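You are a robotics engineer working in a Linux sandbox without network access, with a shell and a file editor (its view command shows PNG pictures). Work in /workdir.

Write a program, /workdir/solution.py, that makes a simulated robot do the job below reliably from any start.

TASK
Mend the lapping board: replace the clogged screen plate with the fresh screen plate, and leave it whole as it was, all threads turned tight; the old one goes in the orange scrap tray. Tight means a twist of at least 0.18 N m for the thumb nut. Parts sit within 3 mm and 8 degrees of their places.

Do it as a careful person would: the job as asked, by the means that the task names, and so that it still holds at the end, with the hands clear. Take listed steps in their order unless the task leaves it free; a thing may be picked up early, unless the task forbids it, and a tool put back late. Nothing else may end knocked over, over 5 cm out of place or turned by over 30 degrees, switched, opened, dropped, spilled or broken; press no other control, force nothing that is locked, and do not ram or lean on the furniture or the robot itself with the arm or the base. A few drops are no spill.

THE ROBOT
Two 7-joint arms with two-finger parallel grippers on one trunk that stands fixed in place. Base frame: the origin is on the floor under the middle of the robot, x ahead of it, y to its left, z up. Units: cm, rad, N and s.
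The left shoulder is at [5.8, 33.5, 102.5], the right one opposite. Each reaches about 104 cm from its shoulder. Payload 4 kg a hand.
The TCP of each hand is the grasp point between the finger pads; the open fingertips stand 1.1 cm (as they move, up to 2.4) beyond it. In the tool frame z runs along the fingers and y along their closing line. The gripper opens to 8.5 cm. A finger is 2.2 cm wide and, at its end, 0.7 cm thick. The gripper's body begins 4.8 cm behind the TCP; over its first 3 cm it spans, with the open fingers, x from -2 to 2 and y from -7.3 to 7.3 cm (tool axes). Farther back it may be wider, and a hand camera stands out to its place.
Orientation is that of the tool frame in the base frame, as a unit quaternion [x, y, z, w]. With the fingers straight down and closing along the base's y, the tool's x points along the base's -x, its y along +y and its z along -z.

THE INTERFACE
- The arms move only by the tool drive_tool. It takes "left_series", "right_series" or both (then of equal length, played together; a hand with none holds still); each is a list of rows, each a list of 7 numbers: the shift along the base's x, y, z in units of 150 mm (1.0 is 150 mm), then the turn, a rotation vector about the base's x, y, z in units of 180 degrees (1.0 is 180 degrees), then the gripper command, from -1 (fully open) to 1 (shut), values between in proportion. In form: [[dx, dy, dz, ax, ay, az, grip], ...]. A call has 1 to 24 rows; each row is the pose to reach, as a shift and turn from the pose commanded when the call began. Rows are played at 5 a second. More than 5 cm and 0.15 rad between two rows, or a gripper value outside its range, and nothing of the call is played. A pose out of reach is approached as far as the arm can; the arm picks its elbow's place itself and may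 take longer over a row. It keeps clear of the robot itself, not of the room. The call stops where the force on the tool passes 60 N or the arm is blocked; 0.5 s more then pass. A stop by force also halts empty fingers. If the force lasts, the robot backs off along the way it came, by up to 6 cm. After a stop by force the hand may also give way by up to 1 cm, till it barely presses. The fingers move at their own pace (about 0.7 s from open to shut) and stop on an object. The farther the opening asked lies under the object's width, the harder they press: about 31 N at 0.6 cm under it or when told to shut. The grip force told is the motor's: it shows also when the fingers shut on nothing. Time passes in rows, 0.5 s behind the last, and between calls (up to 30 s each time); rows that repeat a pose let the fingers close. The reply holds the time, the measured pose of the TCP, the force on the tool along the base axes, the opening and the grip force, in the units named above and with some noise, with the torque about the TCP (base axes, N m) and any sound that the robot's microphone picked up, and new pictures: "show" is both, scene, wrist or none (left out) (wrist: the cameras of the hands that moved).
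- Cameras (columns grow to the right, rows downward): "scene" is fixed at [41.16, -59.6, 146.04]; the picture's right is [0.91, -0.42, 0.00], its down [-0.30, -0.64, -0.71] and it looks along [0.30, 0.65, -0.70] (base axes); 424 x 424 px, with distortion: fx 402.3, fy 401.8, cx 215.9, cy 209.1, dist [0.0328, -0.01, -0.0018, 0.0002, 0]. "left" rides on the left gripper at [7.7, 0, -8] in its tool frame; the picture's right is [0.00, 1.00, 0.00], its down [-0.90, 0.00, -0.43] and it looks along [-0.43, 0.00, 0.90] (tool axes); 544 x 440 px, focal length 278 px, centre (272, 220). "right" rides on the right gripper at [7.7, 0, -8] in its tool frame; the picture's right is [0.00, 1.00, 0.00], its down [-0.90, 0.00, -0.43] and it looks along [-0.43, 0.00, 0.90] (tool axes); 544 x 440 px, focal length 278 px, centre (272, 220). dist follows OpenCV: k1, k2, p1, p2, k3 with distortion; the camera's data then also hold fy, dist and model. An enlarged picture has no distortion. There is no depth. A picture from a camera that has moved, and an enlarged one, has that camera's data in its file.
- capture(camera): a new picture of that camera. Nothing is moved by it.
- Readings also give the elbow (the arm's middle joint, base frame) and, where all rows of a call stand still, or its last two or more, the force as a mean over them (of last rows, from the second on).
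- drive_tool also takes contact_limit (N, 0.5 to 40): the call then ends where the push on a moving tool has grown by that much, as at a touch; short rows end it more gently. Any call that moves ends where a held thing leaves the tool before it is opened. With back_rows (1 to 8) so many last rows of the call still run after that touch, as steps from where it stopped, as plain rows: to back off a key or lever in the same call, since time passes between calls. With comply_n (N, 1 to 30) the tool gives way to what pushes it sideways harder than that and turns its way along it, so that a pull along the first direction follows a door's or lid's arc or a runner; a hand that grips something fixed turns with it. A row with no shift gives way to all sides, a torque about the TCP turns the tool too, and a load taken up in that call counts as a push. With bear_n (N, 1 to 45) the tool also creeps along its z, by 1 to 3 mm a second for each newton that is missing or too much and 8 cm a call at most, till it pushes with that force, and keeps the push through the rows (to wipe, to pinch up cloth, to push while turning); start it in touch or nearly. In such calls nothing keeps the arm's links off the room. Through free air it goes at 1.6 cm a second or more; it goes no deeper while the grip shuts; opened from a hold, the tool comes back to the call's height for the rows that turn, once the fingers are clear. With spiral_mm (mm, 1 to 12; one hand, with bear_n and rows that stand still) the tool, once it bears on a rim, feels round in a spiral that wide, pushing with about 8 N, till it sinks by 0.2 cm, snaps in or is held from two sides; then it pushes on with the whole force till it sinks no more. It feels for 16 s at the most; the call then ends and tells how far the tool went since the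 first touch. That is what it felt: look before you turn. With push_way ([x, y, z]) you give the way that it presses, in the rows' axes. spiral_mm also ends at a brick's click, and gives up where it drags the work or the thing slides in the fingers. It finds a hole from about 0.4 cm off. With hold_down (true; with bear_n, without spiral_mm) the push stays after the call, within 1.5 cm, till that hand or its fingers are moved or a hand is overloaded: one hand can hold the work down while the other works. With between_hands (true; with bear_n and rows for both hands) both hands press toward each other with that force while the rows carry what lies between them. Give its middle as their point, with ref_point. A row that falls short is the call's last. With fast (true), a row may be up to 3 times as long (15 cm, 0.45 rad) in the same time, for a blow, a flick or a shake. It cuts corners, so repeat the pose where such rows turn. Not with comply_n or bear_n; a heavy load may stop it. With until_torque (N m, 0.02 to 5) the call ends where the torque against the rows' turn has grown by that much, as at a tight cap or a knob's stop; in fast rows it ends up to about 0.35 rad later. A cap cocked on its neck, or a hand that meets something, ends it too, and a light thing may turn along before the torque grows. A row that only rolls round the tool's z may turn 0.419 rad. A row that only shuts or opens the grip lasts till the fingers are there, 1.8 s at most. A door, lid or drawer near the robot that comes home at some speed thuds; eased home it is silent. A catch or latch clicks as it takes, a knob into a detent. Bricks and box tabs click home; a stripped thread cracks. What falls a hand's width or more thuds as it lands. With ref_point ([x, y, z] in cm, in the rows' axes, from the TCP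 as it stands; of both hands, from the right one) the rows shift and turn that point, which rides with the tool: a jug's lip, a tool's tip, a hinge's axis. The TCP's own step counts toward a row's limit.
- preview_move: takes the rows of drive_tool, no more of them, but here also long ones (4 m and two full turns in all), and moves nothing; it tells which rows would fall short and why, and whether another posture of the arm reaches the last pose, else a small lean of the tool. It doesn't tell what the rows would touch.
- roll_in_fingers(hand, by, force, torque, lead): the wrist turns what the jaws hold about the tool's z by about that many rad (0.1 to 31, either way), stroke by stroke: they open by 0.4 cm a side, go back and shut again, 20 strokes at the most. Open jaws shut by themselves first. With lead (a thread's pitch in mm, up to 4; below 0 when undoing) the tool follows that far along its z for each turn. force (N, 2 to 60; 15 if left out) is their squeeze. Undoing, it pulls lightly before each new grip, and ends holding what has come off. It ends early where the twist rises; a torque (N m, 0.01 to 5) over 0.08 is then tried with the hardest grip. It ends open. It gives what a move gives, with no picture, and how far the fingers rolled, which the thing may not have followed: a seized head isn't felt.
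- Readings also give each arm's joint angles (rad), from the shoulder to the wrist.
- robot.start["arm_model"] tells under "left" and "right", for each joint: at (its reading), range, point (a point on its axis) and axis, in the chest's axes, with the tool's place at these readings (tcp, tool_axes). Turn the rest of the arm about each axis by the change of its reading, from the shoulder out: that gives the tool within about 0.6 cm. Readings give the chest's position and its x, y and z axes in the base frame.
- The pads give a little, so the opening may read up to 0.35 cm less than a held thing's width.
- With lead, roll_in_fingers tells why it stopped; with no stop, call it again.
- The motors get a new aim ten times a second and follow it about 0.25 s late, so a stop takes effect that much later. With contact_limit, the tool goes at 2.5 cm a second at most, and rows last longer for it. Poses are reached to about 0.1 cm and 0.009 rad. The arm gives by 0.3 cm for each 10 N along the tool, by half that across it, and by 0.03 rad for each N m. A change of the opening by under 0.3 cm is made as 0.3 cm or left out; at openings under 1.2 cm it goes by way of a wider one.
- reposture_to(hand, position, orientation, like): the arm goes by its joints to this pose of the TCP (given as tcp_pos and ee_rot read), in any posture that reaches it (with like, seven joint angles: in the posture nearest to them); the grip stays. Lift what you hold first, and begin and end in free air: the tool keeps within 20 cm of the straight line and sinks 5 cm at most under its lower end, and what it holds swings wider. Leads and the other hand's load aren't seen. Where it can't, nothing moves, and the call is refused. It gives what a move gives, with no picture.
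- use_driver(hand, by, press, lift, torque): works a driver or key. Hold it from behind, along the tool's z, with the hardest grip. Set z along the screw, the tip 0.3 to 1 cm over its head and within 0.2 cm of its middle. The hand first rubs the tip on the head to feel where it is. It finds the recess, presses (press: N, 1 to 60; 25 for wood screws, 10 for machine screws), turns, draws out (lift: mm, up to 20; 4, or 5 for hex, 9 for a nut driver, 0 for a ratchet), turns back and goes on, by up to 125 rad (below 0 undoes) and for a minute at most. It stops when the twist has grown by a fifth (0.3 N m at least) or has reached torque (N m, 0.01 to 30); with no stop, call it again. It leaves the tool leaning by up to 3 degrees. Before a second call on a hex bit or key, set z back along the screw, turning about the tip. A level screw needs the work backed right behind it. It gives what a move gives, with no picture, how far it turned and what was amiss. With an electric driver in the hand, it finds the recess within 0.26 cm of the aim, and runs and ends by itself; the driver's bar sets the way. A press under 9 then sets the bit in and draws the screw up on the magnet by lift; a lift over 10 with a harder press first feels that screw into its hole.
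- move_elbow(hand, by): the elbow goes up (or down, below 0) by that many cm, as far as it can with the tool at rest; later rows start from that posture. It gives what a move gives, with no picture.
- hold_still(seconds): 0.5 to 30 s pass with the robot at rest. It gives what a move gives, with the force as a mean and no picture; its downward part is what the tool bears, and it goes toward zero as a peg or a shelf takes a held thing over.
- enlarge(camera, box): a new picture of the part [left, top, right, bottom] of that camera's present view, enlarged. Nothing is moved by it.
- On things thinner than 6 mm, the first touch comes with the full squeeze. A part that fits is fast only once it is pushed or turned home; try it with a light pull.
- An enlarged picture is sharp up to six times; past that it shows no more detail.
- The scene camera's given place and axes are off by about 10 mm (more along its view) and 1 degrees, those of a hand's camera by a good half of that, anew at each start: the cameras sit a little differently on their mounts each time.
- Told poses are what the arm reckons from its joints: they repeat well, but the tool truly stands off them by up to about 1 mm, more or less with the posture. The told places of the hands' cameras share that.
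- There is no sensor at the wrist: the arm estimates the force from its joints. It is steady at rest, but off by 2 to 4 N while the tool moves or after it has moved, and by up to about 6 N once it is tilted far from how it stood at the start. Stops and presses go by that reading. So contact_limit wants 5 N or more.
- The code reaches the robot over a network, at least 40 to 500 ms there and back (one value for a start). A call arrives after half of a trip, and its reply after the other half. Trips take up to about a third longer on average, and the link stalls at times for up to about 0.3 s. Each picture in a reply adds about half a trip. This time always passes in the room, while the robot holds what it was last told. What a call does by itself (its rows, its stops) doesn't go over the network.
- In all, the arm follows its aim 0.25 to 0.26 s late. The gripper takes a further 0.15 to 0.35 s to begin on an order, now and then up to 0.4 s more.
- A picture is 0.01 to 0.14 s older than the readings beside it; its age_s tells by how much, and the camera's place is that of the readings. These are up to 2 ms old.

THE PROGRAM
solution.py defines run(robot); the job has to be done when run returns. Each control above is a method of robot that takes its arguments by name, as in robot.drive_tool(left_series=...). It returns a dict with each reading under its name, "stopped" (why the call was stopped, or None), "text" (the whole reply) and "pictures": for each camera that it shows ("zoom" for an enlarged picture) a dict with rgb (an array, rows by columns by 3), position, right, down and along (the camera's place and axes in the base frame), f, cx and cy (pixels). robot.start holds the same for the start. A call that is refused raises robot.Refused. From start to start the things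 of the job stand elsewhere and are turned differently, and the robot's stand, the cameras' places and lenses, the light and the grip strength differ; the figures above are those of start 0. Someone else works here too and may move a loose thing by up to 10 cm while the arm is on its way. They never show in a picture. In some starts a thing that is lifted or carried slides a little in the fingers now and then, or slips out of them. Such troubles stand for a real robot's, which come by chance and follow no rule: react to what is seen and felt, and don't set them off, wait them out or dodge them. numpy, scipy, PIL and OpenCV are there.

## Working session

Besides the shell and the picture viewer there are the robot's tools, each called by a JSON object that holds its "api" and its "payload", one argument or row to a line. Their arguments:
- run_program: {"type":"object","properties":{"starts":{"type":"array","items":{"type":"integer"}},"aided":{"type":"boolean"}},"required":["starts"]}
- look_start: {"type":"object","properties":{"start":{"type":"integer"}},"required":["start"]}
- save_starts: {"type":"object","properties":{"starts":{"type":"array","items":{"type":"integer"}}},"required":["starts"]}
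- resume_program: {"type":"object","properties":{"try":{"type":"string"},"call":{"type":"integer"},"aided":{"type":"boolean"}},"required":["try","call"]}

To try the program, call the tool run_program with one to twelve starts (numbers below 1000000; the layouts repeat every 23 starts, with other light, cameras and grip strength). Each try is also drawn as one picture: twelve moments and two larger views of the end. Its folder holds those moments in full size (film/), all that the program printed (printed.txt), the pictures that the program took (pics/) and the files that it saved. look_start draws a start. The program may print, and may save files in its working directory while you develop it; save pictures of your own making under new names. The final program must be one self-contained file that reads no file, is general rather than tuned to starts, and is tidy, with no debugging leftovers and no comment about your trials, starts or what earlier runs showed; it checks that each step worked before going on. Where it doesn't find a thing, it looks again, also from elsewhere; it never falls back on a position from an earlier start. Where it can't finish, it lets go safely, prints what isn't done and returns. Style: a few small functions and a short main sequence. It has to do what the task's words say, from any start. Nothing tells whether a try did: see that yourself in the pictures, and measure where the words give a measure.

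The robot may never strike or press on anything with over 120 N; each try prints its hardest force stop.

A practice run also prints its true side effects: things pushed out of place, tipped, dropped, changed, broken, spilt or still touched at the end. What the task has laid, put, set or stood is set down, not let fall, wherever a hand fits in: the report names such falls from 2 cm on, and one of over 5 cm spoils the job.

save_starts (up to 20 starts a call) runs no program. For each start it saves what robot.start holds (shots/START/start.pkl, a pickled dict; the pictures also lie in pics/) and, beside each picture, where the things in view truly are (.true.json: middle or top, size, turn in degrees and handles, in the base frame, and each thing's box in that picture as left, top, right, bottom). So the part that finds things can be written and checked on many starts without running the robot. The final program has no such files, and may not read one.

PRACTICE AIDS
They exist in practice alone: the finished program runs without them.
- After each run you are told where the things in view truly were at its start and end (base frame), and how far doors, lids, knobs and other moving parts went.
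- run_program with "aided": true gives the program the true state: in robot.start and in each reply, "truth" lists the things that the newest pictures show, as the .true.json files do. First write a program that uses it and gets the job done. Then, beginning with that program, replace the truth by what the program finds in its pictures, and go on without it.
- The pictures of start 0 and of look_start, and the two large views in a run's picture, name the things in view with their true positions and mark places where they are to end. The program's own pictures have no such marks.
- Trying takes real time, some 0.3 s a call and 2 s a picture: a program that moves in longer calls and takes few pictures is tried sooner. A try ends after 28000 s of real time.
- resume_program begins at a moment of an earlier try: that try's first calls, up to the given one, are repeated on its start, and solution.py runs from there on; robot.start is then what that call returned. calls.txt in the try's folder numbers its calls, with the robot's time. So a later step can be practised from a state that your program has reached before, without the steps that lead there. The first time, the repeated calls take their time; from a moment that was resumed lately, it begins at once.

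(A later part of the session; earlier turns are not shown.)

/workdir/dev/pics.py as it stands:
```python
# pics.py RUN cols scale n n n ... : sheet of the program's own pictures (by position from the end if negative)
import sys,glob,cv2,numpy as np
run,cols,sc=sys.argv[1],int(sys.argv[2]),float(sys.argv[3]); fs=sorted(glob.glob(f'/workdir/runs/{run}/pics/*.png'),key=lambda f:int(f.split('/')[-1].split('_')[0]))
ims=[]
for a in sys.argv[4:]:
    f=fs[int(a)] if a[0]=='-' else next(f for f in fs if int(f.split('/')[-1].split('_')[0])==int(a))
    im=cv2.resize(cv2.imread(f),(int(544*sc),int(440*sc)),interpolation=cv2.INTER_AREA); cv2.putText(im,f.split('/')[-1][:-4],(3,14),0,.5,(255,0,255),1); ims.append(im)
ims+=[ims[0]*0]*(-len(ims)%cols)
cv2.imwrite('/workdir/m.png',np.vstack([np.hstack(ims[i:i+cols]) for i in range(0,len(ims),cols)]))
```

```bash
cd /workdir; sed -n 1,60p solution.py; tail -120 solution.py
```

```text
"""Replace the screen plate of the lapping board.

Nuts, collars, fence and clamps are laid on the table, the clogged plate goes into the tray, and the board
is built up again on the fresh plate. The hand cameras measure each part before and after it is moved.

Lengths are in cm and angles in rad. A pose is a 4x4 matrix in the base frame. The frame of a part
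lies in its top face; the board's x runs from stud to stud and its y points to the fence side.
"""
from contextlib import suppress
from dataclasses import dataclass
from itertools import product

import cv2
import numpy as np
from scipy.optimize import least_squares
from scipy.spatial.transform import Rotation

PI = np.pi
UP = np.array([0.0, 0.0, 1.0])
inv, norm = np.linalg.inv, np.linalg.norm


class Mishap(Exception):
    """Something went amiss that another attempt may mend."""


class Trouble(Exception):
    """A step could not be finished."""


# ---------------------------------------------------------------- poses

def pose(xyz=(0, 0, 0), yaw=0.0, pitch=0.0, roll=0.0):
    m = np.eye(4)
    m[:3, :3] = Rotation.from_euler("ZYX", [yaw, pitch, roll]).as_matrix()
    m[:3, 3] = xyz
    return m


def twist(v):
    """Poses for rows of a shift and a rotation vector."""
    v = np.asarray(v, float)
    m = np.zeros(v.shape[:-1] + (4, 4))
    m[..., :3, :3] = Rotation.from_rotvec(v[..., 3:]).as_matrix()
    m[..., :3, 3] = v[..., :3]
    m[..., 3, 3] = 1
    return m


def apply(m, points):
    """The points, moved by one pose or by each of several."""
    shift = m[:3, 3] if m.ndim == 2 else m[:, None, :3, 3]
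    return np.asarray(points, float) @ np.swapaxes(m[..., :3, :3], -1, -2) + shift


def shifted(m, by):
    return pose(by) @ m


def rotvec(m):
            return self.hand_for(nut.at).stretch(shifted(self.board.at @ nut.seat, 4 * UP)) - REACH + 0.4

        for _ in range(5):
            nut = max((nut for nut in self.nuts if nut.seated), key=excess)
            if excess(nut) < 0:
                return
            hand = self.use(self.hand_for(nut.at))
            toward = -self.board.at[:3, 1] * np.sign(self.board.at[0, 1])
            like = pose(yaw=np.arctan2(toward[1], toward[0]), pitch=0.2)
            hand.opening = NUT.grip.width + FINGER_ROOM
            self.find(hand, nut, like)
            hand.straddle(pose(nut.at[:3, 3]) @ like @ pose((finger_length(NUT.grip.width) - 1.1) * UP), nut)
            hand.set_fingers(0)
            hand.push(toward * np.clip(1.2 * excess(nut) + 0.8, 0.8, 4.5), 35)
            hand.let_go()
            self.look_for(self.board)
        raise Trouble("the board can't be brought within reach")

    def wind_up(self, nut, sense):
        """Set the open fingers around the nut, with the wrist wound back for a stroke in that sense."""
        hand = self.use(self.hand_for(nut.at))
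        hand.opening = NUT.grip.width + FINGER_ROOM
        self.find(hand, nut)
        hand.straddle(pose(nut.at[:3, 3], hand.middle_yaw - sense * STROKE / 2) @ grasp_on(nut), nut)
        return hand, nut.at[2, 3] - (self.board.at @ nut.seat)[2, 3]

    def unscrew(self, nut):
        """Undo the nut stroke by stroke, till a light pull takes it off."""
        self.draw_near()
        hand, undone = self.wind_up(nut, 1)
        seated_z, rise = hand.at[2, 3] - undone, THREAD_PITCH * STROKE / (2 * PI)
        for _ in range(12):
            hand.stroke(STROKE, rise, 0)
            hand.check_width(nut)
            undone = min(undone + rise, THREAD_LENGTH)
            if undone > THREAD_LENGTH - 0.02 and hand.push(UP, 6):
                hand.take(nut, inv(grasp_on(nut)))
                return
            hand.stroke(-STROKE, seated_z + undone - hand.at[2, 3], NUT.grip.width + FINGER_ROOM)
        raise Mishap("the thumb nut has not come off")

    def tighten(self, nut):
        """Run the nut down in long strokes, then turn it on till the torque is reached."""
        if not nut.seated:
            return
        hand, undone = self.wind_up(nut, -1)
        rise = THREAD_PITCH * STROKE / (2 * PI)
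        for _ in range(min(int(undone / rise), 6)):
            if hand.stroke(-STROKE, -rise, 0, until_torque=0.5):
                break
            hand.check_width(nut)
            hand.stroke(STROKE, 0, NUT.grip.width + FINGER_ROOM)
        hand.screw(18, TORQUES[0])
        reached = any(hand.screw(3, torque) for torque in TORQUES)
        self.find(hand, nut)
        if nut.at[2, 3] - (self.board.at @ nut.seat)[2, 3] > 0.15 or not reached:
            raise Mishap("the thumb nut is not tight on its collar")

    def finish(self):
        """Put down what is still held and take the hands away."""
        if self.hand.load:
            with suppress(Trouble):
                self.persist("", self.park, self.hand.load)
        for hand in (self.hand, *self.hands):
            with suppress(Mishap):
                if hand.load:
                    hand.feel_to(TABLE, 5)
                if hand.opening == 0:
                    hand.let_go()
                hand.retire()


# ---------------------------------------------------------------- the job

def uncover(bench, part):
    """Take off whatever lies over the place of this part, and lay it on the table."""
    for other in reversed(bench.stack):
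        if other.seated and other.covers(part):
            uncover(bench, other)
            bench.persist(f"a {other.name} could not be taken off", bench.park, other)


def put_on(bench, part):
    uncover(bench, part)
    bench.persist(f"a {part.name} is not on the board", bench.mount, part)
    if part.shape is NUT:
        bench.persist("a thumb nut is not tight", bench.tighten, part)


def build_up(bench):
    """Put on the lowest part that is missing, till none is."""
    for _ in range(3 * len(bench.stack)):
        missing = [part for part in bench.stack if not part.seated]
        part = missing[0] if missing else bench.persist("the work could not be looked over", bench.stray_part)
        if part is None:
            return
        put_on(bench, part)
    raise Trouble("the parts do not stay on the board")


def mend(bench):
    bench.prepare()
    bench.persist("the board is out of reach", bench.draw_near)
    bench.persist("the guide fence is out of reach", bench.keep_room_for, bench.fence)
    uncover(bench, bench.old)
    bench.persist("the clogged plate is not in the tray", bench.scrap, bench.old)
    build_up(bench)
    bench.persist("the clogged plate has not stayed in the tray", bench.scrap, bench.old)


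def run(robot):
    bench = Bench(robot)
    try:
        mend(bench)
        print("The board is mended.")
    except Trouble as trouble:
        missing = ", ".join(part.name for part in bench.stack if not part.seated)
        print(f"Not finished: {trouble}. Not on the board: {missing or 'nothing'}.")
    finally:
        bench.finish()
```

```bash
cd /workdir && python dev/pics.py 048_start243 3 0.9 -6 -5 -4 -3 -2 -1 && cp m.png m243.png && python dev/pics.py 048_start250 3 0.9 -6 -5 -4 -3 -2 -1 && cp m.png m250.png; grep -n "def stray_part" -A32 solution.py
```

```text
1072:    def stray_part(self):
1073-        """A part that should lie hidden under the nuts but is found on the table, if there is one."""
1074-        for part in (self.clamps[0], self.collars[0], self.clamps[1], self.collars[1]):
1075-            sighting = self.look_around(part, part.at, 11.5)
1076-            if sighting and sighting.at[2, 3] < TABLE + part.shape.size[2] + 0.5:
1077-                part.at, part.seated = sighting.at, False
1078-                return part
1079-        return None
1080-
1081-    # ------------------------------------------------------------ planning
1082-
1083-    def crowding(self, thing, at):
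1084-        """How many points of a hand at this pose would lie in other things."""
1085-        points, count = apply(at, finger_points(thing.shape.grip)), 0
1086-        for other in self.things:
1087-            if other is not thing:
1088-                local = apply(inv(other.at), points)
1089-                count += np.sum(np.all(np.abs(local[:, :2]) < other.shape.high[:2] + 0.2, axis=1) & (local[:, 2] < 0))
1090-        return count
1091-
1092-    def plan(self, thing, goal=None):
1093-        """The hand and the grasp that suit both the thing as it lies and its goal."""
1094-        def hover(at):
1095-            return shifted(at, max(CLEAR + 2.7 - at[2, 3], 0) * UP)
1096-
1097-        options, ends = [], 24 if thing.shape.turns == ROUND else 2
1098-        goals = [] if goal is None else thing.shape.alike(goal)
1099-        hands = [hand for hand in self.hands if hand.calibrated]
1100-        for hand, k, lean, shift in product(hands, range(ends), LEANS, (0, 0.5, -0.5)):
1101-            grasp = grasp_on(thing, 2 * PI * k / ends, lean, shift)
1102-            at = as_gripped(thing) @ grasp
1103-            slant = 3 * np.arccos(min(at[2, 2], 1)) + 8 * abs(at[2, 1])
1104-            cost = hand.strain(hover(at)) + slant + (lean < 0) + 2 * abs(shift) + 0.5 * (hand is not self.hand)
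```

View /workdir/m243.png

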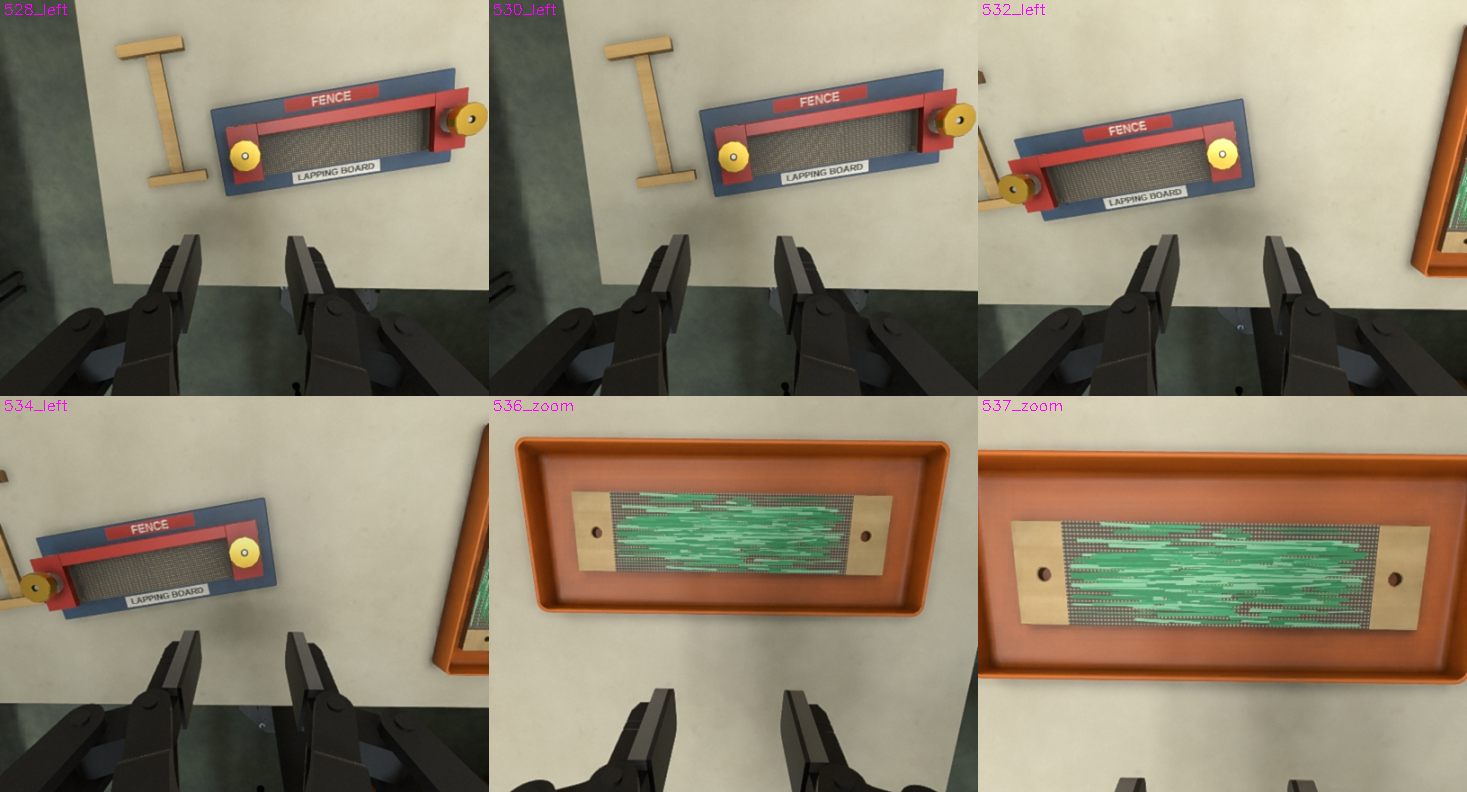

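View /workdir/m250.png

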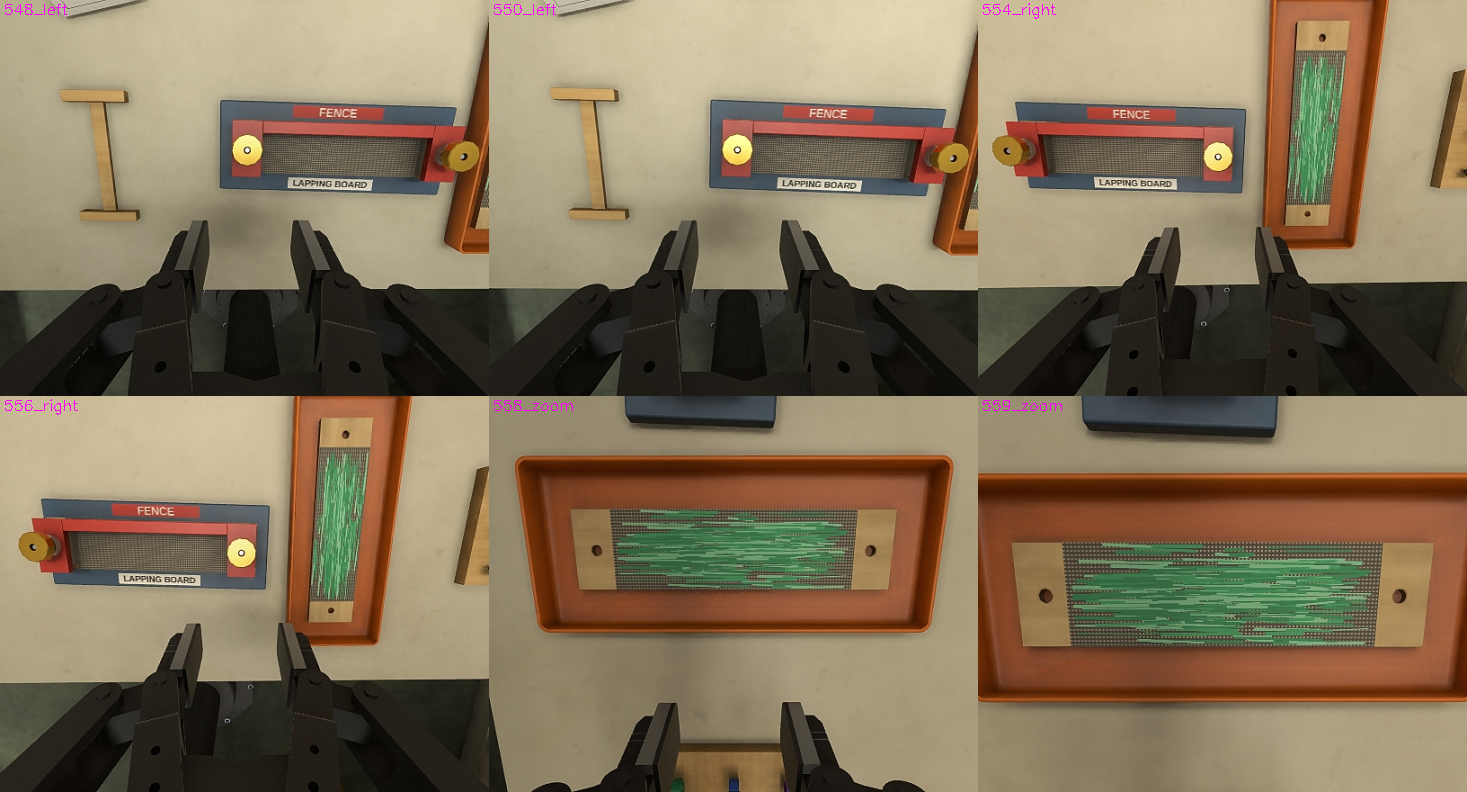

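```bash
cd /workdir && python - <<'E'
import cv2,numpy as np
spec=[('048_start243','530_left',(505,133)),('048_start243','534_left',(60,212)),('048_start250','550_left',(497,175)),('048_start250','556_right',(58,168))]
ims=[]
for r,n,(x,y) in spec:
    im=cv2.imread(f'runs/{r}/pics/{n}.png'); im=cv2.copyMakeBorder(im,60,60,60,60,cv2.BORDER_CONSTANT)
    c=im[y+60-50:y+60+50,x+60-55:x+60+55]
    c=(255*(c/255.)**0.7).astype(np.uint8)
    c=cv2.resize(c,None,fx=5.5,fy=5.5,interpolation=cv2.INTER_CUBIC); cv2.putText(c,r+' '+n,(5,20),0,.7,(255,0,255),2); ims.append(c)
cv2.imwrite('mz.png',np.vstack([np.hstack(ims[:2]),np.hstack(ims[2:])]))
E
```

```text
(no output)
```

View /workdir/mz.png

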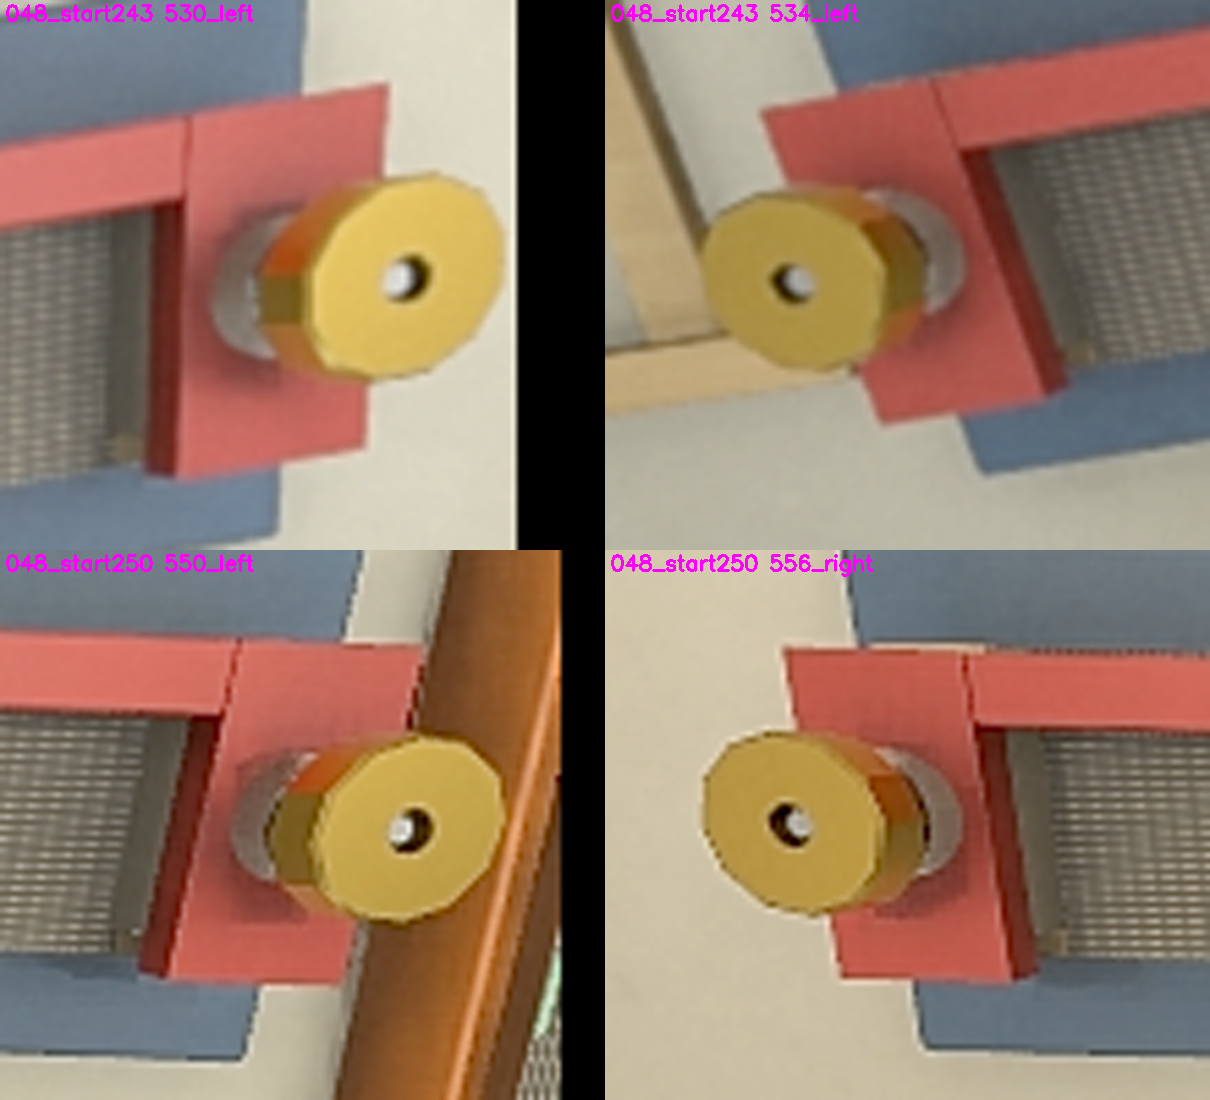

